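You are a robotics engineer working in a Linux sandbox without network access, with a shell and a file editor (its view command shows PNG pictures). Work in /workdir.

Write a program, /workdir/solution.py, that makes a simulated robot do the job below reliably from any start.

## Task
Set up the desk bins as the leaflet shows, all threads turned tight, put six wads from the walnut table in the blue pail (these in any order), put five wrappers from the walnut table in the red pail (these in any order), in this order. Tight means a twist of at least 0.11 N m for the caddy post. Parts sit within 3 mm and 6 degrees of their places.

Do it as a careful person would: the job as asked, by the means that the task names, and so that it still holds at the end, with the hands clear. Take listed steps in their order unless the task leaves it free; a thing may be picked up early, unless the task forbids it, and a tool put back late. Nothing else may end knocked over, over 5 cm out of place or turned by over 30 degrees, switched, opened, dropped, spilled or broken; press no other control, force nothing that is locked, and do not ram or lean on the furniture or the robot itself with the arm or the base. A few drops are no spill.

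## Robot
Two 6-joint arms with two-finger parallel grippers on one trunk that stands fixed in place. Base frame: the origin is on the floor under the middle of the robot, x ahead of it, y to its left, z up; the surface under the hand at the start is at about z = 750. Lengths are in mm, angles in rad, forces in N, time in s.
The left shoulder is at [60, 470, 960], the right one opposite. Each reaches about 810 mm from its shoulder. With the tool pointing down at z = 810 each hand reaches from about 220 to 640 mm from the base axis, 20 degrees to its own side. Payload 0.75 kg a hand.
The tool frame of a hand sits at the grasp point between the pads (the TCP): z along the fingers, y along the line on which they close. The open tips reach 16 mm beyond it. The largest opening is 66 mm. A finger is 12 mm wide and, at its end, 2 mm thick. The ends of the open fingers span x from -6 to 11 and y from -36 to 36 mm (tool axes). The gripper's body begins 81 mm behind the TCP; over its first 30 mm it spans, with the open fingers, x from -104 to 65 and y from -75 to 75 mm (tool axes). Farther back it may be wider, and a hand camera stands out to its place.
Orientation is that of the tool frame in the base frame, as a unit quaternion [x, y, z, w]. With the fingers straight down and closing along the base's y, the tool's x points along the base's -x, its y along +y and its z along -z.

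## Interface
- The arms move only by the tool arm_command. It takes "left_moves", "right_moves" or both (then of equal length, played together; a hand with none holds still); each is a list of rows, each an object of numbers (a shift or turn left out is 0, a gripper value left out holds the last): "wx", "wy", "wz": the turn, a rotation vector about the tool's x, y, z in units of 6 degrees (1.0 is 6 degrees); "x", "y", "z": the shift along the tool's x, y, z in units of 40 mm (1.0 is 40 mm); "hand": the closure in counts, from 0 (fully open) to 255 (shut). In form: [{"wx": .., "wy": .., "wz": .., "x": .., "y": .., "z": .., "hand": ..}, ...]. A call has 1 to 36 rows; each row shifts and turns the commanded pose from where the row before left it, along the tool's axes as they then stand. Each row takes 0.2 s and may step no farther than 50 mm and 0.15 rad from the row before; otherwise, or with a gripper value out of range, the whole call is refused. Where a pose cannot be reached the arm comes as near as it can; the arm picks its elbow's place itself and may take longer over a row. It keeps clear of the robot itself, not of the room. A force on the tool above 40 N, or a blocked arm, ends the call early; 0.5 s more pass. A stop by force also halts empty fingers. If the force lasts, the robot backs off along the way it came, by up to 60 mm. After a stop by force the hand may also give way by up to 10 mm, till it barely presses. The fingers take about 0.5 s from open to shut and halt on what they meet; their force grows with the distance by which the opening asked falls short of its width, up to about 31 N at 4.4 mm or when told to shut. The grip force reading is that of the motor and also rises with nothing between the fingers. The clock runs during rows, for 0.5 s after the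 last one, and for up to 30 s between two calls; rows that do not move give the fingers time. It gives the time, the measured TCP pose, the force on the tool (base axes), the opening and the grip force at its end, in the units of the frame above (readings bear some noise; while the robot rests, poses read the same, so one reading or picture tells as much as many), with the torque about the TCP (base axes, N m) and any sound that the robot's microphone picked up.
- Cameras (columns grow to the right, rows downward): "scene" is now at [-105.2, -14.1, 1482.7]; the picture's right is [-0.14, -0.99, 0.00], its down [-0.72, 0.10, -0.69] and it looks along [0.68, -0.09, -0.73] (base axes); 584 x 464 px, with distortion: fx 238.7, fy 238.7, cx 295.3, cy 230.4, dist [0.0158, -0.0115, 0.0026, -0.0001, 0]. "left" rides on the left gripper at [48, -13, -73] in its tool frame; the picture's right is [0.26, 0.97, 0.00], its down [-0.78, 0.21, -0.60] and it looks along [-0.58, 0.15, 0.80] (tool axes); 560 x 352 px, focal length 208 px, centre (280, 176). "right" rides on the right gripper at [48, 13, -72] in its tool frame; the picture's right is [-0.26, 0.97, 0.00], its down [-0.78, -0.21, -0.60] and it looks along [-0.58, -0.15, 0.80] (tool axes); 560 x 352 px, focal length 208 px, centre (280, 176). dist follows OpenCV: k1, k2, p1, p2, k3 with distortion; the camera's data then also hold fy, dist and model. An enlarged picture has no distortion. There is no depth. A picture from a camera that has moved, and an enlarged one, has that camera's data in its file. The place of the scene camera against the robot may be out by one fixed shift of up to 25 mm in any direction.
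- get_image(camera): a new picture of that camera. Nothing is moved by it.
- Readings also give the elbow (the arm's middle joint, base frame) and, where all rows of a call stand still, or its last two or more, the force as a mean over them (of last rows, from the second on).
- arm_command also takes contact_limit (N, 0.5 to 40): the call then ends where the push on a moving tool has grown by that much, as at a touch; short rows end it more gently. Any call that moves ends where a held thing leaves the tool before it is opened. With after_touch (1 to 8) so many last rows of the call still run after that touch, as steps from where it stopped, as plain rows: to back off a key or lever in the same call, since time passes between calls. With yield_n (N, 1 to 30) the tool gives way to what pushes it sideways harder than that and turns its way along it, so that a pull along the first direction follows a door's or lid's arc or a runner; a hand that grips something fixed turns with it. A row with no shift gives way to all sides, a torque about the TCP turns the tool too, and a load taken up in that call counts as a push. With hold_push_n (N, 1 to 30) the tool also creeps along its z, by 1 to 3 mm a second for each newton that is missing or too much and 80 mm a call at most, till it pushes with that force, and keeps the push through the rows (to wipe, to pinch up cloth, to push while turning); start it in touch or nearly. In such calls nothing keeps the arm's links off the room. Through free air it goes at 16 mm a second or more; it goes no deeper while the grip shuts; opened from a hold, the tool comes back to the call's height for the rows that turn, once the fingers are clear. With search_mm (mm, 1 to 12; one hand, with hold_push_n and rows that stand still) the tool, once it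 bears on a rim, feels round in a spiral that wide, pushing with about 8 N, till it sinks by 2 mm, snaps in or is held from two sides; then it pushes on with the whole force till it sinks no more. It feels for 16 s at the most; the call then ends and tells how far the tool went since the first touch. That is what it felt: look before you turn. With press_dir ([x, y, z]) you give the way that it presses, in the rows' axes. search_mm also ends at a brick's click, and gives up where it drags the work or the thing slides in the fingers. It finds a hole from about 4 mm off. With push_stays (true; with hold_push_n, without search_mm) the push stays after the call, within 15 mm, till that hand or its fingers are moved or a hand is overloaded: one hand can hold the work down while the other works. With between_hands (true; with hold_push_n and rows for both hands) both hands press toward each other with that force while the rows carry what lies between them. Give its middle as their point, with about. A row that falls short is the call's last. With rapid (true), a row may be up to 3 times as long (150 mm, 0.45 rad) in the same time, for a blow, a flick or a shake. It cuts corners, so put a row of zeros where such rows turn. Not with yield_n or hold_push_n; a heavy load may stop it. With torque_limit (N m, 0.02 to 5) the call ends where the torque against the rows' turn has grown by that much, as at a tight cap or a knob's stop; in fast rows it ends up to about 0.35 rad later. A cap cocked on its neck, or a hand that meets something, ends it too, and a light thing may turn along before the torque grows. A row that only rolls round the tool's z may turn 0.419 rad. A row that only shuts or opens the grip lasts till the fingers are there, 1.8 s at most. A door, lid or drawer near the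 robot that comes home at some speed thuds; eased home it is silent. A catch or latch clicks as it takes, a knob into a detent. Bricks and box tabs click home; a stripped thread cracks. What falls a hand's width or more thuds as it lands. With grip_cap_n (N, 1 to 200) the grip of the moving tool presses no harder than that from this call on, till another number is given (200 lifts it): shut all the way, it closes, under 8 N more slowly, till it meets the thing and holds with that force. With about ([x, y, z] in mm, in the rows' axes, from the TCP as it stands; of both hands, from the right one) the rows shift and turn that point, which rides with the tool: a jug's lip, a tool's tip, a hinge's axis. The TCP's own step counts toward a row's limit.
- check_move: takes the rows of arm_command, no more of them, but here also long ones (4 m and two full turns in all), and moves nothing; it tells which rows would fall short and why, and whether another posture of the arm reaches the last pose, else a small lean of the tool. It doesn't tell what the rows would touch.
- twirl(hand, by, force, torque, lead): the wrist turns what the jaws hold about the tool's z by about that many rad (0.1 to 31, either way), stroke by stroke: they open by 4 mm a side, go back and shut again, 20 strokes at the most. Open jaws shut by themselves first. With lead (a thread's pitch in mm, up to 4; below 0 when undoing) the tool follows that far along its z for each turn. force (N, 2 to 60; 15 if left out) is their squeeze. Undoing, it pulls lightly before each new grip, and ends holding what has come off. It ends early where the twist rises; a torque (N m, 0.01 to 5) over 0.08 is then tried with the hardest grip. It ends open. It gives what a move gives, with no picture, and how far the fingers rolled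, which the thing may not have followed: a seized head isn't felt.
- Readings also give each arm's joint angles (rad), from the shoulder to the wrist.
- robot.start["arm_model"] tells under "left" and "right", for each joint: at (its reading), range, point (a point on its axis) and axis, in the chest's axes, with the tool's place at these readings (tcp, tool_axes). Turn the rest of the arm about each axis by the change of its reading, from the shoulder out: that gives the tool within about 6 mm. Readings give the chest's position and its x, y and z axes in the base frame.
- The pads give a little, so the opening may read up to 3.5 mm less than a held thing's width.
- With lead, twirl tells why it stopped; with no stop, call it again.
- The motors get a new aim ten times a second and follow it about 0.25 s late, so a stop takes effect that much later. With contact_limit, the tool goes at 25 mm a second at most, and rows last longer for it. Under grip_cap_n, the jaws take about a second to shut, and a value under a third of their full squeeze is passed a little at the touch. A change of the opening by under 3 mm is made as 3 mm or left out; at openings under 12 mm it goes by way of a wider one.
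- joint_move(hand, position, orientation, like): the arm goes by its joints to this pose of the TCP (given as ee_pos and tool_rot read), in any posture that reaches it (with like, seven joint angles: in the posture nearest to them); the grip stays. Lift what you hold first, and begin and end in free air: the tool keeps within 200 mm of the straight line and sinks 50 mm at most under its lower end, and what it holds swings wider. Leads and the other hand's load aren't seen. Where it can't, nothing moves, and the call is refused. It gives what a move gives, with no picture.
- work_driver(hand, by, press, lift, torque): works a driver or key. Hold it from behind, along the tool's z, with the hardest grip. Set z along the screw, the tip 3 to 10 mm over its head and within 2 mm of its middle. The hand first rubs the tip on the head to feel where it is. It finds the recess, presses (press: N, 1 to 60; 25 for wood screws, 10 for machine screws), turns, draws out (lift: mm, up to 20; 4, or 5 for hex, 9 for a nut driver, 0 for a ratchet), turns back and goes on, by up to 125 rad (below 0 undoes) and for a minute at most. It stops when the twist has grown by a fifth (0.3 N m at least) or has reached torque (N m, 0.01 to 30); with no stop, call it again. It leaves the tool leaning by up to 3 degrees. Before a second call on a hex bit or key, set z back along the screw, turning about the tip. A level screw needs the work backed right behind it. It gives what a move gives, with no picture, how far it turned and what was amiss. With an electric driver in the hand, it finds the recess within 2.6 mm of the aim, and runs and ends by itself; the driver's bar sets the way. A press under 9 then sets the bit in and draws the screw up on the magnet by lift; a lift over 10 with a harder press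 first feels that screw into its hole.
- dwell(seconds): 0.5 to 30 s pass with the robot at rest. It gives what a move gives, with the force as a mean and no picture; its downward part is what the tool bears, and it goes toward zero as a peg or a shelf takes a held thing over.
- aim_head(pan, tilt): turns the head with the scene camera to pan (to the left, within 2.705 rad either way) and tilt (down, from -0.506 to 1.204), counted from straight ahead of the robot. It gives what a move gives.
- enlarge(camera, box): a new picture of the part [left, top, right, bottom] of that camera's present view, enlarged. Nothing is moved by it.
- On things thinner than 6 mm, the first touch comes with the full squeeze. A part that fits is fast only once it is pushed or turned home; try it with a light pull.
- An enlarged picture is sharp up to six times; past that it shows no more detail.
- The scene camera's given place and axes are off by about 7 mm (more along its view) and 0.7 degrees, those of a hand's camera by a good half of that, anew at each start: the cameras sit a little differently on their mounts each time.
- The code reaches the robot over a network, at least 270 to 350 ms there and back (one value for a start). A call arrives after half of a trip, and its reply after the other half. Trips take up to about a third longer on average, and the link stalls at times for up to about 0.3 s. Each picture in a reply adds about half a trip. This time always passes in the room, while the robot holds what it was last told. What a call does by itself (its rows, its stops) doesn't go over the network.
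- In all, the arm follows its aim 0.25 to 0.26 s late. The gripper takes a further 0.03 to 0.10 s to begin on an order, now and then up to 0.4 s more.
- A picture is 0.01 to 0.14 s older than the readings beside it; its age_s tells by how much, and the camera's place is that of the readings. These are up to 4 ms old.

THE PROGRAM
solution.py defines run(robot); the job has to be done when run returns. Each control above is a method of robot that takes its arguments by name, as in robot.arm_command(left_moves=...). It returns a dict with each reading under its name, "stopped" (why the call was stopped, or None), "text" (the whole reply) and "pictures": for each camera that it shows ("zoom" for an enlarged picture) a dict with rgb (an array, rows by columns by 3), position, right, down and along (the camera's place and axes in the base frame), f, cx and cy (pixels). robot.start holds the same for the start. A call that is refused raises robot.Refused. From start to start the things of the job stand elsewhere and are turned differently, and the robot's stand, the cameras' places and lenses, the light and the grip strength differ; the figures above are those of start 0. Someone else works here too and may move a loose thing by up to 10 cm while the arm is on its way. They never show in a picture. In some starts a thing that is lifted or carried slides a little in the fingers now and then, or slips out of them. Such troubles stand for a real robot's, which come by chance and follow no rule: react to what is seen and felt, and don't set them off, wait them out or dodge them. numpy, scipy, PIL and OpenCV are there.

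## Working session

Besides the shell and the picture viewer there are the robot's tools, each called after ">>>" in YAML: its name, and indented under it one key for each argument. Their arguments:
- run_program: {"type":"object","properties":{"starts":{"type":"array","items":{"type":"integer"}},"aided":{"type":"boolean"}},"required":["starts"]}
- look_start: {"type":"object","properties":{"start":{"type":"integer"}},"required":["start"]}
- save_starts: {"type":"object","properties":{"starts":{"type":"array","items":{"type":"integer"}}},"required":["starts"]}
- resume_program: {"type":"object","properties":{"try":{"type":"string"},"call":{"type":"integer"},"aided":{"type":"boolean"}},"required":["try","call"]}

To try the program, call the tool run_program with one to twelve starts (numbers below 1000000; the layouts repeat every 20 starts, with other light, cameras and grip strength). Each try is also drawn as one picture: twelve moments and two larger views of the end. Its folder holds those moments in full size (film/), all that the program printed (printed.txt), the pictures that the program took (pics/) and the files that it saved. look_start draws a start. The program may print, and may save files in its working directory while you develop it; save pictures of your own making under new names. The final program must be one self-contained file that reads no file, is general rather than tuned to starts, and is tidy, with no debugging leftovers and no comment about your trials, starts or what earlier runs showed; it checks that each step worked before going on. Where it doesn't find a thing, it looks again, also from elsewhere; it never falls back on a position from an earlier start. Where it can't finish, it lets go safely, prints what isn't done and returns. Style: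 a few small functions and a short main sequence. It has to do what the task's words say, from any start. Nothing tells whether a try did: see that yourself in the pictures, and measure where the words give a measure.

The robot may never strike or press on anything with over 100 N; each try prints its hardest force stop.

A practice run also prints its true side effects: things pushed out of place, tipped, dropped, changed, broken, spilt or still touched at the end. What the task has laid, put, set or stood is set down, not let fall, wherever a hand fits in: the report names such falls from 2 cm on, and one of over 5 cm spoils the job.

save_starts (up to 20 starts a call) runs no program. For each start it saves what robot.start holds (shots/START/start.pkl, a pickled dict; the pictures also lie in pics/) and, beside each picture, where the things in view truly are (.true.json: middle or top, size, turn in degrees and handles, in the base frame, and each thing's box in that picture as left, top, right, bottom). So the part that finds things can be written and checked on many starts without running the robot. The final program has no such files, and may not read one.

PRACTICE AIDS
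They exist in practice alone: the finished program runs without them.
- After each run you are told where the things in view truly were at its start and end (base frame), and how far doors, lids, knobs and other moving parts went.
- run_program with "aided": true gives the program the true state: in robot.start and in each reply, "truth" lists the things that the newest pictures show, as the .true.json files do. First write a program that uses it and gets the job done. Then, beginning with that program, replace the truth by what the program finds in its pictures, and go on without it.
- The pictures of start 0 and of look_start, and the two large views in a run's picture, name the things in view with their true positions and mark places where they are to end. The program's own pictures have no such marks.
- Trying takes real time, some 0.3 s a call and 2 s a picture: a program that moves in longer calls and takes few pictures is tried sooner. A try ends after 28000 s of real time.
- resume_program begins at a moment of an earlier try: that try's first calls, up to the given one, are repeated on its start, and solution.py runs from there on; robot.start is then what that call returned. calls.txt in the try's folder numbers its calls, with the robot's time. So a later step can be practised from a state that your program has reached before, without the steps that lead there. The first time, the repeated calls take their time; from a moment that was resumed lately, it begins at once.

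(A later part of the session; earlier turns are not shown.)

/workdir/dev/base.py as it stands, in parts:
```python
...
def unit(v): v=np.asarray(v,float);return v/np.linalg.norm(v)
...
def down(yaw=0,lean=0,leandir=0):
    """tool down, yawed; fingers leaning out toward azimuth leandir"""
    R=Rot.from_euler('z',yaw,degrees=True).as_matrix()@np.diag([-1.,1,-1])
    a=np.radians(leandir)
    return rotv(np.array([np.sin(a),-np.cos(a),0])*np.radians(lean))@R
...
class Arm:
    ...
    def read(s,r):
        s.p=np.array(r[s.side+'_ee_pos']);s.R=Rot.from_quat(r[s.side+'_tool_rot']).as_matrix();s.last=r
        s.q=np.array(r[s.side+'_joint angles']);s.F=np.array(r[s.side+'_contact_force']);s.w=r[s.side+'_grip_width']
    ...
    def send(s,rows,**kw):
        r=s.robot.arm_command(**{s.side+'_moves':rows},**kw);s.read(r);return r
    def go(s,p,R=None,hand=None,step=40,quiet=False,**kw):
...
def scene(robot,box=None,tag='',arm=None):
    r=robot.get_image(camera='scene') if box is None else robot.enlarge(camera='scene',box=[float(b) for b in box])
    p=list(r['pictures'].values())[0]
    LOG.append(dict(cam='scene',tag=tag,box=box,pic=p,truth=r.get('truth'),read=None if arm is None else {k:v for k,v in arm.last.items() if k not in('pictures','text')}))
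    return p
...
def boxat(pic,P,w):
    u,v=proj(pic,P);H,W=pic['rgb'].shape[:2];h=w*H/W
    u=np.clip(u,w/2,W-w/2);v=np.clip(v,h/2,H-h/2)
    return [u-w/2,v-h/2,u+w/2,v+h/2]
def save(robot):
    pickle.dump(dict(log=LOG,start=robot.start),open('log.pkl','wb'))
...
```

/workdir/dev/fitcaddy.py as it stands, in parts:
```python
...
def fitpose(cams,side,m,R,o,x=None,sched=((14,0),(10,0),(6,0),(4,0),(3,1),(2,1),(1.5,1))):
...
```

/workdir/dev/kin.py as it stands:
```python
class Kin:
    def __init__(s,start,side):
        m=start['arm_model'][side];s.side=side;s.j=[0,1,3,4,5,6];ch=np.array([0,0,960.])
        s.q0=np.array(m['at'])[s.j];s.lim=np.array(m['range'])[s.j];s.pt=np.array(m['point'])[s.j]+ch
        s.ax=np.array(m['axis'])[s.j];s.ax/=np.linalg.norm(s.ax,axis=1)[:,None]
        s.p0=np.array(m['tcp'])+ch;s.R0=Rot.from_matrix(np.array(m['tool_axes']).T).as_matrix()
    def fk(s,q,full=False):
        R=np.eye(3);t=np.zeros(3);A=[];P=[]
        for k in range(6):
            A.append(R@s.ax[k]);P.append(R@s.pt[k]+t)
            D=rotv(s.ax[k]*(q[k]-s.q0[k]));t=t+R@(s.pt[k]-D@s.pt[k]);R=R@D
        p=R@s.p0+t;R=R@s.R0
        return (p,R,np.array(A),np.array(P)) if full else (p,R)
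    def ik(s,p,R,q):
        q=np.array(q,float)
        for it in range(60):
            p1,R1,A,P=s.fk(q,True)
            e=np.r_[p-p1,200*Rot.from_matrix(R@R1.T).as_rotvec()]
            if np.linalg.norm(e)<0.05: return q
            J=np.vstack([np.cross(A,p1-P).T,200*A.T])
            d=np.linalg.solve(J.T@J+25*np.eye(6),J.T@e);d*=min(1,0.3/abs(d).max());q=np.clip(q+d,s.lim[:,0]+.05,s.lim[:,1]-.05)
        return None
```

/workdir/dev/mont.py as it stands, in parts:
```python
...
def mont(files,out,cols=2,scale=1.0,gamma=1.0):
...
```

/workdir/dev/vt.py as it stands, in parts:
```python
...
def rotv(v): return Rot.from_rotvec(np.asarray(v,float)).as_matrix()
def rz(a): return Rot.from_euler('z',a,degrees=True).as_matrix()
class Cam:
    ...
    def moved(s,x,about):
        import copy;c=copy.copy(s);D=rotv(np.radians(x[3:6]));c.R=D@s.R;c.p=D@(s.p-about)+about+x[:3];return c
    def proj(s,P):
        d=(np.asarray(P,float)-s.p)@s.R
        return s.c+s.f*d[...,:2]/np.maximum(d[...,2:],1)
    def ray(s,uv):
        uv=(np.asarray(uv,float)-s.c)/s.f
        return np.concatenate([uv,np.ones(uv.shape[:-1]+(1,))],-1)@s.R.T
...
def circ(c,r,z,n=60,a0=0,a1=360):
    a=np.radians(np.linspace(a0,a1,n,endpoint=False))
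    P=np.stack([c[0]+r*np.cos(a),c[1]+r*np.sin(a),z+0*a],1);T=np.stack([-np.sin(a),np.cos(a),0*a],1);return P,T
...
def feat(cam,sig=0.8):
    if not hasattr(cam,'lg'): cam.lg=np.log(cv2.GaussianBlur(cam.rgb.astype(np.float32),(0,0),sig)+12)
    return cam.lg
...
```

```bash
cd /workdir; ls dev runs; cat > dev/an1.py <<'E'
import sys;sys.path.insert(0,'/workdir/dev')
from fitcaddy import *
import vt
m=np.array([8,80,14,57,52,30,80,-62.5,40,6.5,21.5,13,16,30,3,2.2,-74,74,20,57])
def blobinit(cam,side,R,o):
    # coarse search over camera rotation about itself using disc colour
    lg=feat(cam,1.5);red=lg[...,0]-lg[...,1];blue=lg[...,2]-lg[...,0]
    Pr=np.vstack([circ((80,14),r,8,12)[0] for r in(10,22)])@R.T+o;Pb=np.vstack([circ((-80,14),r,8,12)[0] for r in(10,22)])@R.T+o
    Qr=circ((80,14),40,8,24)[0]@R.T+o;Qb=circ((-80,14),40,8,24)[0]@R.T+o
    best=None
    def val(im,u): 
        u=u.astype(int);return im[np.clip(u[...,1],0,351),np.clip(u[...,0],0,559)].mean(-1)
    g=np.stack(np.meshgrid(np.arange(-24,25,1.5),np.arange(-24,25,1.5)),-1).reshape(-1,1,2)
    for roll in(-6,-3,0,3,6):
        c=cam.moved(np.r_[0,0,0,cam.R[:,2]*roll],cam.p)
        sc=val(red,c.proj(Pr)+g)-val(red,c.proj(Qr)+g)+val(blue,c.proj(Pb)+g)-val(blue,c.proj(Qb)+g)
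        k=sc.argmax()
        if best is None or sc[k]>best[0]: best=(sc[k],c,g[k,0])
    _,c,d=best
    a=c.ray(c.proj(o)+d);b=o-c.p;a/=np.linalg.norm(a);b/=np.linalg.norm(b)
    c=c.moved(np.r_[0,0,0,np.degrees(np.cross(a,b))],c.p)
    D=c.R@cam.R.T
    return np.r_[c.p-(D@(cam.p-o)+o),np.degrees(Rot.from_matrix(D).as_rotvec())]
out={}
for run in sys.argv[1:]:
    D=pickle.load(open(f'/workdir/runs/{run}/log.pkl','rb'));L=D['log']
    t=[t for t in D['start']['truth'] if t['name']=='bin caddy'][0]
    R=rz(t['yaw']);o=np.array(t['centre'])-[0,0,15]
    rows=[]
    for i,e in enumerate(L):
        if e['tag']!='cal': continue
        cams=[Cam(e['pic']),Cam(L[i+1]['pic'])]
        x=blobinit(Cam(e['pic']),e['cam'],R,o)
        x,n,N,med=fitpose(cams[:1],e['cam'],m,R,o,x,((6,0),(4,0),(3,0),(2,0)))
        x2,n2,N2,med2=fitpose(cams[1:],e['cam'],m,R,o,x,((3,0),(2,0),(1.5,1),(1.5,1)))
        c=cams[1].moved(x2,o)
        rows.append(dict(side=e['cam'],q=np.array(L[i+1]['read'][e['cam']+'_joint angles']),read=L[i+1]['read'],gp=cams[1].p,gR=cams[1].R,tp=c.p,tR=c.R,x=x2,x1=x,n=n2,N=N2,med=med2,cp=e['cp'],cR=e['cR']))
        print(e['cam'][0],rows[-1]['q'][[0,1,3,4,5,6]].round(2),(c.p-cams[1].p).round(1),x2[3:].round(1),(x-x2)[3:].round(1),n2,N2,round(med2,2))
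    pickle.dump(dict(rows=rows,start={k:v for k,v in D['start'].items() if k!='pictures'},o=o),open(f'/workdir/dev/cal_{run}.pkl','wb'))
E
python3 dev/an1.py 005_start9 > /tmp/o9.txt & python3 dev/an1.py 005_start13; wait
```

```text
dev:
base.py
e1.py
e2.py
e3.py
fitcaddy.py
kin.py
mont.py
vt.py

runs:
001_start0
003_start0
004_start0
005_start13
005_start9
r [ 0.75  0.7   0.95  0.    1.24 -1.31] [7.5 5.  1.5] [-0.9  0.9  3.8] [-1.   1.6  0.2] 127 140 0.16
r [0.75 0.35 1.2  0.   1.29 0.69] [ 9.5 -8.7  0.5] [-1.1  0.6  3.5] [ 0.8 -0.8  0.1] 222 250 0.3
r [0.83 0.09 1.56 0.   1.08 2.31] [-1.9 -6.4  0.4] [-1.9  0.6  3.3] [ 3.1 -0.7  1. ] 135 180 0.3
r [ 0.85  0.38  1.45 -0.    0.98  2.68] [-3.6  0.1 -0.7] [-1.3  0.8  3.5] [-0.4 -0.4 -0.1] 46 54 0.08
r [ 0.65  0.52  1.16  0.    1.15 -0.22] [ 9.  -6.  -0.7] [-0.4  0.2  3.5] [ 1.9 -0.8  0.5] 113 124 0.19
r [ 0.76  0.49  1.1   0.    1.4  -0.93] [12.7  2.4  2.4] [-0.5  1.6  3.8] [0.7 1.9 0. ] 178 196 0.32
r [ 0.75  0.47  1.1  -0.    1.4  -0.94] [12.9  2.   2.1] [-0.5  1.7  3.9] [ 0.3  1.9 -0. ] 177 206 0.33
r [ 0.76  0.48  1.11  0.    1.4  -0.94] [13.1  1.6  1.1] [-0.3  1.7  3.8] [0.6 1.3 0.2] 190 210 0.3
r [ 0.76  0.14  1.78  0.    0.96 -1.28] [ 9.9  3.9 10.3] [-1.2  2.2  3.5] [0.3 2.3 0.1] 135 160 0.17
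r [ 0.65 -0.07  1.97  0.01  0.84  0.74] [ 5.4 -9.9 -0. ] [-1.4  0.3  3.2] [ 0.3 -0.2  0. ] 134 163 0.16
r [0.81 0.83 0.7  0.   1.27 0.72] [ 12.7 -12.3   0.8] [-0.6  1.2  3.8] [-0.2  1.4 -0.1] 136 160 0.27
r [0.67 0.66 0.96 0.09 1.48 1.06] [ 6.2 -9.  -0.1] [-0.4  1.2  3.6] [ 0.   1.7 -0.1] 150 161 0.2
r [ 0.61  0.46  1.2   0.01  1.08 -1.2 ] [11.7  4.   3.4] [-1.3  1.2  3.7] [-0.   2.1  0.1] 160 171 0.22
r [ 0.52  0.48  1.17  0.49  1.31 -1.08] [8.7 2.7 1.8] [ 0.3 -0.7  3.6] [-0.7  2.   0.4] 142 158 0.22
r [ 0.52  0.48  1.16  0.49  1.32 -1.08] [8.8 2.5 1.7] [ 0.3 -0.7  3.6] [-1.   1.9  0.2] 144 161 0.2
r [ 0.51  0.5   1.19  0.5   1.31 -1.09] [8.8 2.5 2.2] [ 0.4 -0.6  3.6] [-0.6  2.3  0.1] 144 166 0.21
r [0.71 0.29 1.8  0.01 0.5  0.15] [ 5.  -8.4 -4. ] [-1.1 -1.4  3.2] [ 0.4 -0.1  0.1] 116 132 0.19
r [ 0.95  0.1   1.56 -0.    1.17 -0.3 ] [ 3.4 -7.3 -7.6] [-0.1 -1.2  3.8] [ 0.2 -0.1 -0.3] 134 178 0.23
r [ 1.02  0.05  1.84 -0.3   1.02 -0.9 ] [5.  6.6 8.7] [-2.4  1.4  2.9] [ 1.6 -2.5  0.7] 128 150 0.24
r [ 0.88  0.8   0.75 -0.12  1.32 -2.42] [-2.9  2.1 -2.9] [-1.1  0.8  3.7] [-0.   2.   0.1] 148 165 0.15
r [ 0.65  0.35  1.33  0.    1.17 -2.  ] [-0.3  7.1 -0.9] [-1.2  0.4  3.7] [-0.8 -1.3 -0.1] 196 219 0.28
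r [ 0.    0.12  1.64  0.61  1.28 -2.92] [0.2 0.2 1. ] [ 0.4 -0.9  3.9] [-0.4  0.4 -0.1] 128 171 0.34
r [ 0.    0.09  1.65  0.61  1.28 -2.92] [3.1 6.9 5. ] [-0.3 -0.4  3.7] [ 0.7 -1.  -0.2] 162 212 0.32
r [ 0.01  0.12  1.64  0.61  1.29 -2.92] [-0.1  7.6  4.2] [-0.2 -0.9  3.7] [ 0.3  0.4 -0.1] 176 223 0.3
r [ 0.66  0.35  1.49  0.01  1.06 -2.19] [ 0.8  4.9 -1.5] [-0.7  1.1  3.6] [-0.3  1.7 -0. ] 144 167 0.19
r [0.87 0.28 1.48 0.   0.84 0.51] [ 9.2 -7.6  0.5] [-1.5 -0.3  3.1] [0.2 0.1 0. ] 139 183 0.24
r [ 0.3   0.53  1.09  0.54  1.39 -1.27] [11.2  2.4  3.9] [ 0.2 -0.4  3.6] [0.3 1.3 0.1] 147 179 0.3
r [ 0.71  0.5   1.29  0.    1.03 -0.41] [16.  -2.3  3.9] [-0.8  1.8  3.6] [ 0.1  1.6 -0. ] 113 125 0.18
r [ 0.83 -0.23  1.96  0.    0.91 -1.09] [ 6.4  4.6 11.9] [-2.   0.6  3.3] [-1.7  1.9 -1.2] 164 219 0.31
r [ 0.71  0.55  1.15  0.    0.88 -1.98] [ 2.6  5.5 -0. ] [-1.7  0.2  3.4] [0.1 0.5 0.3] 141 158 0.21
r [ 0.71  0.55  1.14  0.01  0.89 -1.99] [2.9 5.6 0. ] [-1.7  0.3  3.5] [0.1 1.4 0.1] 129 140 0.18
r [ 0.71  0.58  1.12  0.01  0.9  -1.99] [ 3.   4.9 -0.5] [-1.4  0.4  3.5] [ 0.1  1.8 -0. ] 149 171 0.19
r [0.67 0.57 1.2  0.   1.1  0.11] [ 9.6 -7.5 -0.2] [-0.6  0.3  3.7] [0.2 0.4 0.1] 138 159 0.2
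r [0.63 0.52 0.94 0.01 1.32 1.91] [-4.2 -7.1 -5. ] [-1.7 -0.   3.4] [ 1.1  1.8 -0.1] 149 173 0.26
r [ 0.79  0.74  0.69  0.    1.63 -0.61] [13.8  1.   2.7] [-0.4  1.7  3.9] [-0.2  1.  -0.4] 160 169 0.25
r [0.73 0.24 1.67 0.01 0.93 0.93] [ 7.1 -8.   0.7] [-1.2  0.8  3. ] [-0.6  0.4 -0.7] 114 131 0.18
r [0.73 0.32 1.45 0.01 0.88 1.47] [  9.9 -12.5   0.3] [-1.3  1.5  3.3] [0.8 3.6 0.3] 145 161 0.2
r [ 0.71  0.11  1.67  0.01  1.04 -1.46] [7.2 6.6 6.8] [-1.5  1.3  3.4] [-0.8  2.3 -0.2] 177 198 0.25
r [ 0.71  0.09  1.69  0.01  1.04 -1.47] [7.1 6.3 6.6] [-1.5  1.2  3.5] [-0.6  2.  -0.2] 185 209 0.25
r [ 0.71  0.11  1.67  0.    1.05 -1.47] [7.  6.1 6.2] [-1.4  1.3  3.5] [-0.8  1.8 -0.2] 177 201 0.28
r [ 0.67  0.49  1.27  0.02  1.17 -2.31] [ 1.6  4.6 -2.3] [-0.5  1.5  3.7] [0.2 1.6 0.1] 137 166 0.26
r [ 0.77 -0.12  1.94 -0.31  0.86 -2.04] [2.7 4.9 1.3] [-2.4  1.3  3. ] [-1.2  1.5 -0.4] 215 271 0.29
r [ 0.55  0.33  1.26  0.01  1.27 -0.3 ] [ 9.4 -6.7 -0.4] [-0.3  0.4  3.7] [ 1.2 -1.3  0.2] 126 151 0.31
r [ 0.84  0.66  1.02  0.    1.16 -0.1 ] [13.9 -3.5  3.1] [-0.8  1.1  3.6] [-0.1  1.9 -0. ] 134 147 0.22
r [ 0.72  0.61  0.8  -0.01  1.74 -1.43] [ 6.5  4.1 -0.1] [0.  1.5 3.9] [ 3.1 -0.4  0.5] 156 176 0.19
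r [0.76 0.22 1.57 0.   0.99 1.12] [ 8.1 -8.1  0.1] [-1.5  1.   3.1] [-0.8  0.8 -0.8] 175 203 0.27
r [0.76 0.22 1.56 0.   1.   1.13] [ 4.7 -4.4 -0.6] [-2.   0.5  2.6] [-0.7  1.1 -0.5] 160 189 0.25
r [ 0.76  0.19  1.58 -0.    0.99  1.12] [ 9.  -7.   1.3] [-1.7  1.   2.9] [-0.8  1.3 -0.6] 162 197 0.23
l [0.81 0.56 1.33 0.   0.71 0.46] [ 5.4 -1.4  5.5] [-3.5  0.3  1.1] [-0.   0.9  0.1] 133 157 0.22
l [ 0.84  0.61  1.1   0.    1.06 -0.42] [ 2.  -7.3  4.9] [-3.6  0.9  0.5] [0.8 1.9 0.5] 141 150 0.26
l [ 0.85  0.32  1.3   0.    1.06 -1.02] [-4.3 -9.6  7.5] [-3.4  0.4  0.3] [2.4 3.3 0.8] 157 202 0.26
l [0.84 0.89 0.66 0.08 1.37 2.05] [-6.3  5.6  1.9] [-3.6 -0.1  0.2] [-0.1 -0.1 -0. ] 142 151 0.17
l [ 1.03  0.62  0.78 -0.    1.27  0.57] [ 1.8 -1.3  5.7] [-3.8  0.8 -0.5] [ 0.4 -0.4  0.3] 174 230 0.37
l [0.8  0.17 1.7  0.   0.72 0.3 ] [ 2.7 -3.5  8.6] [-3.3  0.   1. ] [0.8 0.4 0.4] 213 253 0.31
l [0.8  0.16 1.7  0.01 0.73 0.29] [ 3.6 -3.5  8.9] [-3.3  0.2  1.1] [0.8 0.5 0.3] 205 248 0.29
l [0.8  0.16 1.72 0.01 0.73 0.29] [ 3.3 -3.8  9.2] [-3.3  0.2  1.1] [0.6 0.3 0.2] 200 243 0.29
l [ 1.    0.63  1.08 -0.41  1.08 -0.21] [-0.8 -7.6  4.4] [-3.   1.7 -0.5] [1.3 2.8 0.7] 134 144 0.18
l [0.82 0.26 1.3  0.   1.19 0.82] [1.3 0.8 3.1] [-3.9 -0.   0.1] [2.3 2.5 1. ] 222 272 0.24
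l [ 0.89  0.23  1.42 -0.    0.96 -0.48] [-4.  -8.8  8.2] [-3.5  0.1  0.4] [3.  2.8 1.2] 144 188 0.32
l [0.81 0.45 1.42 0.   0.72 0.43] [ 6.9 -2.5  7.3] [-3.4  0.7  1.2] [0.  0.7 0.1] 140 173 0.23
l [0.87 0.82 0.66 0.   1.16 0.71] [ 4.4 -1.2  4.8] [-3.3  0.5  0.3] [-0.   1.7  0. ] 140 166 0.3
l [0.74 0.64 0.98 0.01 1.2  0.12] [ 0.3 -1.1 -0.5] [-4.2 -0.8  0.2] [-0.4  0.4  0.1] 191 225 0.2
l [0.74 0.65 0.97 0.01 1.22 0.12] [ 0.2 -0.8 -0.5] [-4.2 -0.8  0.2] [-0.6 -0.4 -0.3] 177 197 0.21
l [0.74 0.61 1.   0.   1.2  0.13] [ 2.2 -1.1  0.3] [-4.1 -0.3  0.2] [-0.2  0.8 -0.3] 169 197 0.29
l [0.85 0.77 0.92 0.01 1.03 2.43] [-6.4  5.7  1.6] [-3.5 -0.1  0.4] [ 0.2  0.2 -0. ] 177 197 0.15
l [0.85 0.79 0.66 0.   1.37 0.5 ] [ 3.1 -0.6  3.4] [-3.8  0.4 -0.3] [ 0.   0.1 -0.1] 205 233 0.26
l [0.84 0.41 1.27 0.   1.03 1.3 ] [ 3.4 -0.2  5.6] [-3.2  0.7  0.8] [1.5 2.1 0.9] 186 217 0.2
l [0.89 0.49 1.33 0.01 0.75 2.48] [-4.   0.4  5.6] [-2.4  0.5  1. ] [ 0.7 -1.6  0.1] 142 162 0.16
l [0.83 0.09 1.54 0.   1.24 0.84] [ 0.4 -2.7  7.7] [-3.4  0.5  0.3] [1.5 1.2 0.6] 160 227 0.39
l [0.83 0.55 1.14 0.1  1.   0.88] [3.6 1.7 4. ] [-3.8  0.1  0.8] [1.6 1.7 0.9] 181 198 0.21
l [0.82 0.56 1.13 0.11 1.   0.87] [3.6 1.7 3.7] [-3.8  0.   0.8] [1.  1.4 0.5] 182 197 0.24
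l [0.82 0.58 1.14 0.1  1.   0.88] [ 6.2 -1.7  5.8] [-3.3  0.7  1.3] [0.8 1.2 0.3] 153 177 0.15
l [0.94 0.34 1.64 0.01 0.6  2.25] [-4.3 -0.2  9.6] [-2.2  0.6  1.6] [ 0.7 -1.5  0.4] 99 125 0.17
l [0.86 0.65 1.08 0.01 0.85 1.63] [ 0.6 -1.   3.9] [-2.5  0.1  1.3] [0.3 2.4 0.1] 114 134 0.2
l [ 0.84  0.03  1.62 -0.14  1.01 -0.25] [-6.5 -6.1 -2.7] [-3.7 -1.1 -0.5] [1.5 0.9 0.8] 144 207 0.35
l [0.91 0.72 0.91 0.   1.12 2.01] [0.7 3.4 3.7] [-3.3  1.1  0.6] [0.8 0.9 0.3] 137 167 0.22
l [ 0.83 -0.06  1.75 -0.01  0.95 -0.83] [-4.  -8.5 10.7] [-3.4  0.4  0.3] [1.1 1.8 0.7] 163 220 0.28
l [ 0.77  0.62  0.92  0.    1.22 -2.81] [-9.4  1.2  0.4] [-3.8  0.2 -0.1] [0.4 2.5 0.3] 207 261 0.28
l [ 0.77  0.62  0.93  0.    1.21 -2.82] [-9.4  1.   1. ] [-3.7  0.1 -0.1] [-0.5 -0.8  0. ] 236 269 0.24
l [ 0.77  0.65  0.91  0.    1.22 -2.81] [-9.7  1.   1. ] [-3.8  0.  -0.1] [0.  0.4 0.3] 223 248 0.19
l [ 0.83  0.35  1.57  0.    0.73 -1.96] [-4.1 -4.8  4.8] [-3.4  1.1  0.9] [0.6 1.6 0.4] 153 178 0.3
l [ 0.77  0.41  1.2  -0.    1.27 -2.18] [-10.7  -3.9   0. ] [-3.9 -0.  -0. ] [0.6 2.8 0.3] 209 247 0.22
l [ 0.71  0.53  0.95  0.    1.32 -2.84] [-11.2   0.9   0.6] [-3.8 -0.3 -0.3] [0.6 2.8 0.3] 252 290 0.23
l [ 0.81  0.63  1.2   0.    0.7  -2.68] [-8.8  1.5  0.9] [-3.6 -0.2  0.8] [-0.2 -0.3  0.1] 161 183 0.23
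l [ 0.74  0.52  0.96  0.    1.41 -2.75] [-8.8  0.8 -0.7] [-4.   0.3 -0.4] [0.4 2.4 0.3] 206 244 0.22
l [0.64 0.22 1.35 0.   1.25 0.1 ] [ 2.9 -3.3  9. ] [-3.2 -0.2  0.1] [0.8 1.7 0.2] 185 239 0.31
l [0.64 0.22 1.36 0.01 1.25 0.1 ] [ 3.1 -3.7  9.5] [-3.1 -0.1  0.2] [0.8 1.8 0.2] 171 227 0.32
l [0.64 0.2  1.36 0.01 1.25 0.11] [ 3.2 -4.   9.3] [-3.1 -0.1  0.2] [0.7 2.1 0.1] 178 236 0.32
l [ 0.88  0.29  1.58 -0.    0.82 -1.19] [-4.5 -7.8  7.5] [-3.4  0.8  0.8] [1.  1.  0.5] 151 191 0.21
l [ 0.74  0.34  1.17 -0.    1.33  0.12] [ 1.4 -3.   4.5] [-3.6 -0.2 -0.2] [0.4 0.1 0.2] 184 239 0.29
l [ 0.97  0.59  1.15 -0.38  0.96 -1.25] [-2.1 -8.2  1.7] [-3.1  2.1 -0.4] [0.6 0.6 0.5] 140 160 0.24
l [ 0.96  0.7   1.05 -0.01  0.92 -0.13] [ 1.7 -5.7  5.3] [-3.9  0.9  0.5] [-0.4 -0.1 -0.6] 109 136 0.27
l [0.82 0.44 1.26 0.   0.96 0.96] [ 3.4 -0.9  5.1] [-3.3  0.2  0.8] [1.  2.3 0.6] 183 201 0.27
l [ 1.03  0.63  0.84 -0.43  1.43  0.22] [ 0.8 -0.5  0.1] [-3.7  1.2 -1.4] [-1.8  0.  -1. ] 165 189 0.29
l [ 1.03  0.65  0.84 -0.43  1.43  0.2 ] [2.1 0.  1.2] [-3.8  1.5 -1.5] [-1.7 -0.5 -0.9] 150 191 0.29
l [ 1.03  0.63  0.84 -0.44  1.42  0.21] [ 1.  -0.   0.2] [-3.8  1.2 -1.5] [-2.   0.2 -1.1] 161 196 0.31
```

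```bash
cd /workdir; cat > dev/an2.py <<'E'
import sys;sys.path.insert(0,'/workdir/dev')
from vt import *
exec(open('/workdir/dev/kin.py').read())
np.set_printoptions(suppress=True,linewidth=200,precision=2)
def gtorque(K,q):
    p,R,A,P=K.fk(q,True)
    # rough masses: upper arm, forearm, wrist+gripper
    C=[(P[1]+P[2])/2,(P[2]+P[4])/2,P[4]+R[:,2]*90-R[:,0]*10];M=[0.8,0.85,0.85];first=[1,3,5]
    return np.array([sum(np.dot(A[k],np.cross(c-P[k],[0,0,-9.81*m]))/1000 for c,m,f in zip(C,M,first) if k<=f) for k in range(6)])
for run in sys.argv[1:]:
  D=pickle.load(open(f'/workdir/dev/cal_{run}.pkl','rb'));o=D['o']
  for side in('right','left'):
    K=Kin(D['start'],side);rows=[r for r in D['rows'] if r['side']==side and r['med']<0.36]
    for r in rows:
        r['q6']=r['q'][K.j];p,R=K.fk(r['q6']);r['cl']=R.T@(r['gp']-p);r['cR']=R.T@r['gR'];r['g']=gtorque(K,r['q6'])
    print(run,side,'camera in tool',np.mean([r['cl'] for r in rows],0),np.std([r['cl'] for r in rows],0))
    def res(x,use):
        x=x*use;out=[]
        for r in rows:
            p,R=K.fk(r['q6']+np.radians(x[:6]+x[18:24]*r['g']))
            B=rotv(np.radians(x[9:12]));sh=K.pt[1]
            p=B@(p-sh)+sh+x[6:9];R=B@R
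            cp=p+R@(r['cl']+x[12:15]);cR=R@rotv(np.radians(x[15:18]))@r['cR']
            Dm=cR@r['tR'].T
            out+=[Dm@(o-r['tp'])+cp-o,np.degrees(Rot.from_matrix(Dm).as_rotvec())*3]
        return np.r_[np.concatenate(out),x*0.02]
    for name,idx in(('joints+cam',[*range(6),12,13,14]),('+base xyz',[*range(9),12,13,14]),('all',range(18)),('all+sag',range(24))):
        use=np.zeros(24);use[list(idx)]=1
        s=least_squares(res,np.zeros(24),args=(use,),loss='soft_l1');e=s.fun[:-24].reshape(-1,6)/[1,1,1,3,3,3]
        print(' ',name,'mad',np.median(abs(e),0)*1.48,'\n     dq',s.x[:6],'base',s.x[6:12],'cam',s.x[12:18],'sag',s.x[18:])
E
python3 dev/an2.py 005_start13 005_start9
```

```text
005_start13 right camera in tool [ 48.14  12.56 -73.1 ] [0.52 0.58 0.32]
  joints+cam mad [1.26 0.76 1.09 0.43 0.86 0.24] 
     dq [-0.38  0.61 -0.65  0.54  1.21 -4.06] base [35.32 29.68  7.55  0.    0.   -0.  ] cam [-6.22 -4.12 -1.83  0.    0.    0.  ] sag [0. 0. 0. 0. 0. 0.]
  +base xyz mad [1.09 0.96 0.96 0.45 0.67 0.14] 
     dq [ 0.15  0.33  0.18  0.55  0.78 -3.65] base [  5.93  -2.7    2.61  41.09 -10.18 -28.74] cam [-6.27 -3.79 -1.56  0.    0.    0.  ] sag [0. 0. 0. 0. 0. 0.]
  all mad [0.74 0.62 0.99 0.24 0.48 0.15] 
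     dq [-0.05 -0.4   0.05  0.4   0.9  -7.29] base [ 4.42 -0.88  5.57 -0.25  0.99 -0.09] cam [-5.5  -1.37  0.37  0.04 -0.23  3.38] sag [0. 0. 0. 0. 0. 0.]
  all+sag mad [0.58 0.62 0.98 0.26 0.44 0.11] 
     dq [-0.03 -0.56  0.56  0.43  0.97 -6.31] base [ 4.9  -0.65  3.67 -0.44  1.15 -0.09] cam [-5.29 -2.06 -1.9   0.03 -0.19  2.43] sag [ 0.   -0.01 -0.13 -0.39 -0.39  3.13]
005_start13 left camera in tool [ 48.03 -12.67 -72.05] [0.88 0.69 0.38]
  joints+cam mad [0.87 1.57 2.04 0.44 0.41 0.18] 
     dq [-0.28 -0.61  1.05  2.9  -2.57 -0.35] base [ 28.84   4.73 -11.78   0.    -0.     0.  ] cam [-6.57  2.46 -2.43  0.    0.    0.  ] sag [0. 0. 0. 0. 0. 0.]
  +base xyz mad [1.17 0.62 1.44 0.35 0.33 0.12] 
     dq [-0.8   0.67 -0.19  3.   -2.88 -0.86] base [-11.36   4.07  10.26 -14.63 -39.8   -5.45] cam [-6.45  2.5   4.91  0.    0.    0.  ] sag [0. 0. 0. 0. 0. 0.]
  all mad [0.92 0.63 1.23 0.34 0.39 0.12] 
     dq [-0.54  0.14 -0.15  2.77 -2.95 -9.64] base [-14.05   1.5   11.26   0.13   0.77   0.6 ] cam [-7.76 -3.54  4.88 -0.03 -0.1  -8.41] sag [0. 0. 0. 0. 0. 0.]
  all+sag mad [0.89 0.73 1.14 0.34 0.43 0.13] 
     dq [-0.59 -0.99  1.34  2.71 -3.3  -7.3 ] base [-15.55   2.6   15.8   -0.2    0.5    0.59] cam [-7.59 -1.7  15.55  0.   -0.24 -6.05] sag [-0.    0.09 -0.28  1.66  2.58  2.19]
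005_start9 right camera in tool [ 48.24  13.02 -72.89] [0.57 0.48 0.37]
  joints+cam mad [0.89 0.67 0.88 0.37 0.65 0.16] 
     dq [ 0.71  0.96 -1.14 -2.68  1.73  1.89] base [-0.04 18.27 17.99 -0.    0.   -0.  ] cam [-7.98  0.19  3.13  0.    0.    0.  ] sag [0. 0. 0. 0. 0. 0.]
  +base xyz mad [0.61 0.39 0.85 0.38 0.64 0.17] 
     dq [ 0.86  0.67 -0.37 -2.66  1.37  2.  ] base [ 3.12  0.38  2.97 -1.73  9.5  15.49] cam [-7.86  0.23  4.03  0.    0.    0.  ] sag [0. 0. 0. 0. 0. 0.]
  all mad [0.53 0.4  0.72 0.17 0.41 0.13] 
     dq [ 0.42  0.04 -0.17 -2.7   1.3   4.07] base [ 3.25  1.21  4.3  -0.36  0.43  0.41] cam [-7.41 -2.97  4.52 -0.32 -0.01 -2.07] sag [0. 0. 0. 0. 0. 0.]
  all+sag mad [0.57 0.42 0.68 0.19 0.37 0.14] 
     dq [ 0.46 -0.19 -0.09 -2.71  1.44  3.77] base [ 3.75  1.58  1.99 -0.55  0.65  0.36] cam [-7.37 -2.67  2.03 -0.29  0.03 -1.78] sag [ 0.   -0.   -0.04 -0.52 -0.39  1.45]
005_start9 left camera in tool [ 48.26 -12.37 -72.39] [0.86 0.75 0.39]
  joints+cam mad [0.76 0.79 0.9  0.33 0.61 0.16] 
     dq [-0.59  0.36 -0.57  2.03  0.66 -1.15] base [ 17.4    0.   -17.75  -0.     0.    -0.  ] cam [ 1.24 -3.69 -2.57  0.    0.    0.  ] sag [0. 0. 0. 0. 0. 0.]
  +base xyz mad [0.57 0.62 0.88 0.31 0.41 0.14] 
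     dq [-0.33  0.33  0.3   2.04 -0.   -0.93] base [  2.54   1.95   8.62 -19.75  -9.12   5.52] cam [ 1.15 -3.84  1.49  0.    0.    0.  ] sag [0. 0. 0. 0. 0. 0.]
  all mad [0.57 0.45 1.12 0.25 0.38 0.12] 
     dq [-0.28  0.04  0.19  1.91  0.02  2.55] base [ 0.96  0.81  8.73 -0.01  0.56  0.26] cam [ 1.49 -1.55  1.32 -0.17  0.12  3.74] sag [0. 0. 0. 0. 0. 0.]
  all+sag mad [0.68 0.54 0.87 0.18 0.37 0.13] 
     dq [-0.25 -0.68  1.54  1.84 -0.18  1.06] base [ 0.86  0.75 10.52 -0.15  0.5   0.29] cam [ 0.86 -2.97  5.81 -0.17  0.07  2.23] sag [ 0.    0.05 -0.27  0.69  1.32  1.02]
```

```bash
cd /workdir; cat > dev/e4.py <<'E'
def run(robot):
    A={k:Arm(robot,k) for k in('left','right')}
    L,Rr=A['left'],A['right']
    L.go([300,500,1080],down());Rr.go([300,-400,1080],down())
    robot.aim_head(pan=0,tilt=0.75)
    S=scene(robot)
    P=np.array([330,60,1080.]);v=unit(P-S['position'])
    z=unit(np.cross([0,0,1],v))
    for k,(x,h) in enumerate(((-v,0),(-v,255),(np.cross(z,v),255),(np.cross(z,v),0))):
        R=np.stack([x,np.cross(z,x),z],1)
        if k==0:
            robot.joint_move(hand='right',position=P.tolist(),orientation=Rot.from_matrix(R).as_quat().tolist());Rr.send([{}]);Rr.cp=Rr.p.copy();Rr.cR=Rr.R.copy()
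        Rr.go(P,R,hand=h);Rr.send([{}]*4)
        scene(robot,boxat(S,P-z*75,110),tag='side',arm=Rr)
    save(robot)
E
cat dev/base.py dev/kin.py dev/e4.py > solution.py; python3 - <<'E'
import pickle,sys,cv2,numpy as np
sys.path.insert(0,'/workdir/dev');from mont import mont
L=pickle.load(open('/workdir/runs/005_start13/log.pkl','rb'))['log']
f=[e['pic']['rgb'][:,:,::-1] for e in L if e['tag'].startswith('finger') and e['cam']=='right']
mont([f[0],f[4],f[8],f[1],f[5],f[9]],'/tmp/m.png',3,1,0.6)
E
```

```text
(no output)
```

>>> run_program:
  starts: [13]
  aided: true

```text
start 13: the program ran to its end; ended at 28 s after 18 calls; force stops 0; side effects: none; picture: runs/006_start13/film.png
truly, at the start (base frame, mm): bin caddy middle [532.0, -54.0, 765.0], turned -92.0 degrees; blue pail middle [544.0, 191.0, 810.0], turned -90.0 degrees; blue sign middle [408.0, -463.0, 779.0], turned -107.0 degrees; red pail middle [613.0, -331.0, 810.0], turned -99.0 degrees; red sign middle [374.0, -453.0, 779.0], turned -107.0 degrees; caddy post middle [441.0, -473.0, 834.0], turned 73.0 degrees; carrying knob middle [434.0, 273.0, 767.0], turned -155.0 degrees; yellow pail ring middle [622.0, 403.0, 758.0], turned 112.0 degrees; green pail ring middle [682.0, -524.0, 758.0], turned 27.0 degrees; wad middle [319.0, 50.0, 762.0], turned -96.0 degrees; wad middle [669.0, 135.0, 762.0], turned -44.0 degrees; wad middle [673.0, -120.0, 763.0], turned -150.0 degrees; wad middle [301.0, 278.0, 761.0], turned 54.0 degrees; wad middle [403.0, -160.0, 763.0], turned -16.0 degrees; wad middle [390.0, 16.0, 763.0], turned -7.0 degrees; wrapper middle [324.0, -218.0, 759.0], turned 81.0 degrees
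truly, at the end (base frame, mm): bin caddy middle [532.0, -54.0, 765.0], turned -92.0 degrees; blue pail middle [544.0, 191.0, 810.0], turned -90.0 degrees; blue sign middle [408.0, -463.0, 779.0], turned -107.0 degrees; red pail middle [613.0, -331.0, 810.0], turned -99.0 degrees; red sign middle [374.0, -453.0, 779.0], turned -107.0 degrees; caddy post middle [441.0, -473.0, 834.0], turned 73.0 degrees; carrying knob middle [434.0, 273.0, 767.0], turned -155.0 degrees; yellow pail ring middle [622.0, 403.0, 758.0], turned 112.0 degrees; green pail ring middle [682.0, -524.0, 758.0], turned 27.0 degrees; wad middle [319.0, 50.0, 762.0], turned -96.0 degrees; wad middle [669.0, 135.0, 762.0], turned -44.0 degrees; wad middle [673.0, -120.0, 763.0], turned -150.0 degrees; wad middle [301.0, 278.0, 761.0], turned 54.0 degrees; wad middle [403.0, -160.0, 763.0], turned -16.0 degrees; wad middle [390.0, 16.0, 763.0], turned -7.0 degrees; wrapper middle [324.0, -218.0, 759.0], turned 81.0 degrees
left 11 cmd [ 300.  500. 1080.] err [-1.3 -0.4 -2.5] rot [-0.8  0.8  0.1] None F [ 0.6  0.5 -2.4] w 66.0 t 2.9 []
right 6 cmd [ 300. -400. 1080.] err [2.8 2.1 1.5] rot [ 0.2 -0.2  0. ] None F [4.6 1.3 1.8] w 66.0 t 5.1 []
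right 1 cmd [ 330.   60. 1080.] err [ 1.2  0.4 -3.4] rot [-0.4  0.2 -0. ] None F [-2.7 -2.5  0. ] w 66.0 t 12.6 []
right 1 cmd [ 330.   60. 1080.] err [ 1.3  0.8 -2. ] rot [-0.   0.3 -0.1] None F [-0.8 -1.  -0.2] w 0.0 t 16.3 []
right 12 cmd [ 330.   60. 1080.] err [ 1.4  1.  -1.2] rot [0.  0.6 0.1] None F [ 0.1 -0.4  0.1] w 0.0 t 21.7 []
right 1 cmd [ 330.   60. 1080.] err [ 1.6  1.1 -0.8] rot [ 0.2  0.3 -0.1] None F [ 0.4 -0.3  0.1] w 66.0 t 25.4 []
```

View /tmp/m.png

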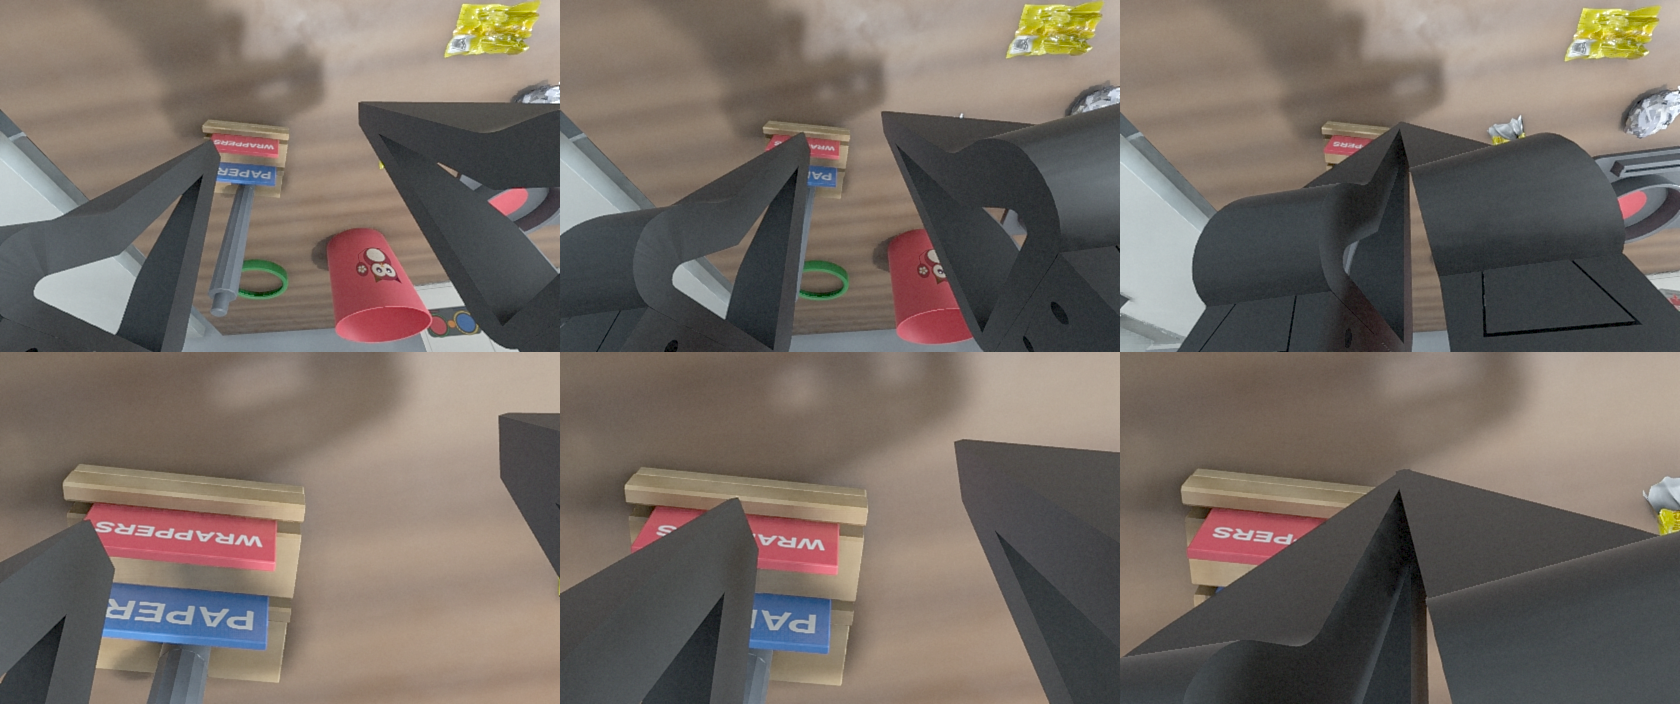

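```bash
cd /workdir; cat > /tmp/a.py <<'E'
import sys;sys.path.insert(0,'/workdir/dev')
from vt import *
L=pickle.load(open('/workdir/runs/006_start13/log.pkl','rb'))['log']
ims=[]
for e in L[1:]:
    c=Cam(e['pic']);p=np.array(e['read']['right_ee_pos']);R=Rot.from_quat(e['read']['right_tool_rot']).as_matrix()
    v=p-c.p;v/=np.linalg.norm(v)
    a=1 if abs(R[:,0]@v)>.7 else 0
    sc=3.5
    zz,aa=np.meshgrid(np.arange(-190,45,1/sc),np.arange(-115,95,1/sc))
    P=p+zz[...,None]*R[:,2]+aa[...,None]*R[:,a]
    u=(c.proj(P)-.5).astype(np.float32)
    im=cv2.remap(c.rgb[:,:,::-1],u[...,0],u[...,1],cv2.INTER_CUBIC);im=(255*(im/255.)**.55).astype(np.uint8)
    for z in range(-180,41,20):
        x=int((z+190)*sc);im[::4,x]=(0,255,0);cv2.putText(im,str(z),(x+2,12),0,.4,(0,0,255),1)
    for k in range(-100,91,20):
        y=int((k+115)*sc);im[y,::4]=(0,255,0);cv2.putText(im,'xy'[a]+str(k),(2,y-2),0,.4,(0,0,255),1)
    ims.append(im)
cv2.imwrite('/tmp/m.png',np.vstack([np.hstack(ims[:2]),np.hstack(ims[2:])]))
E
python3 /tmp/a.py
```

```text
(no output)
```

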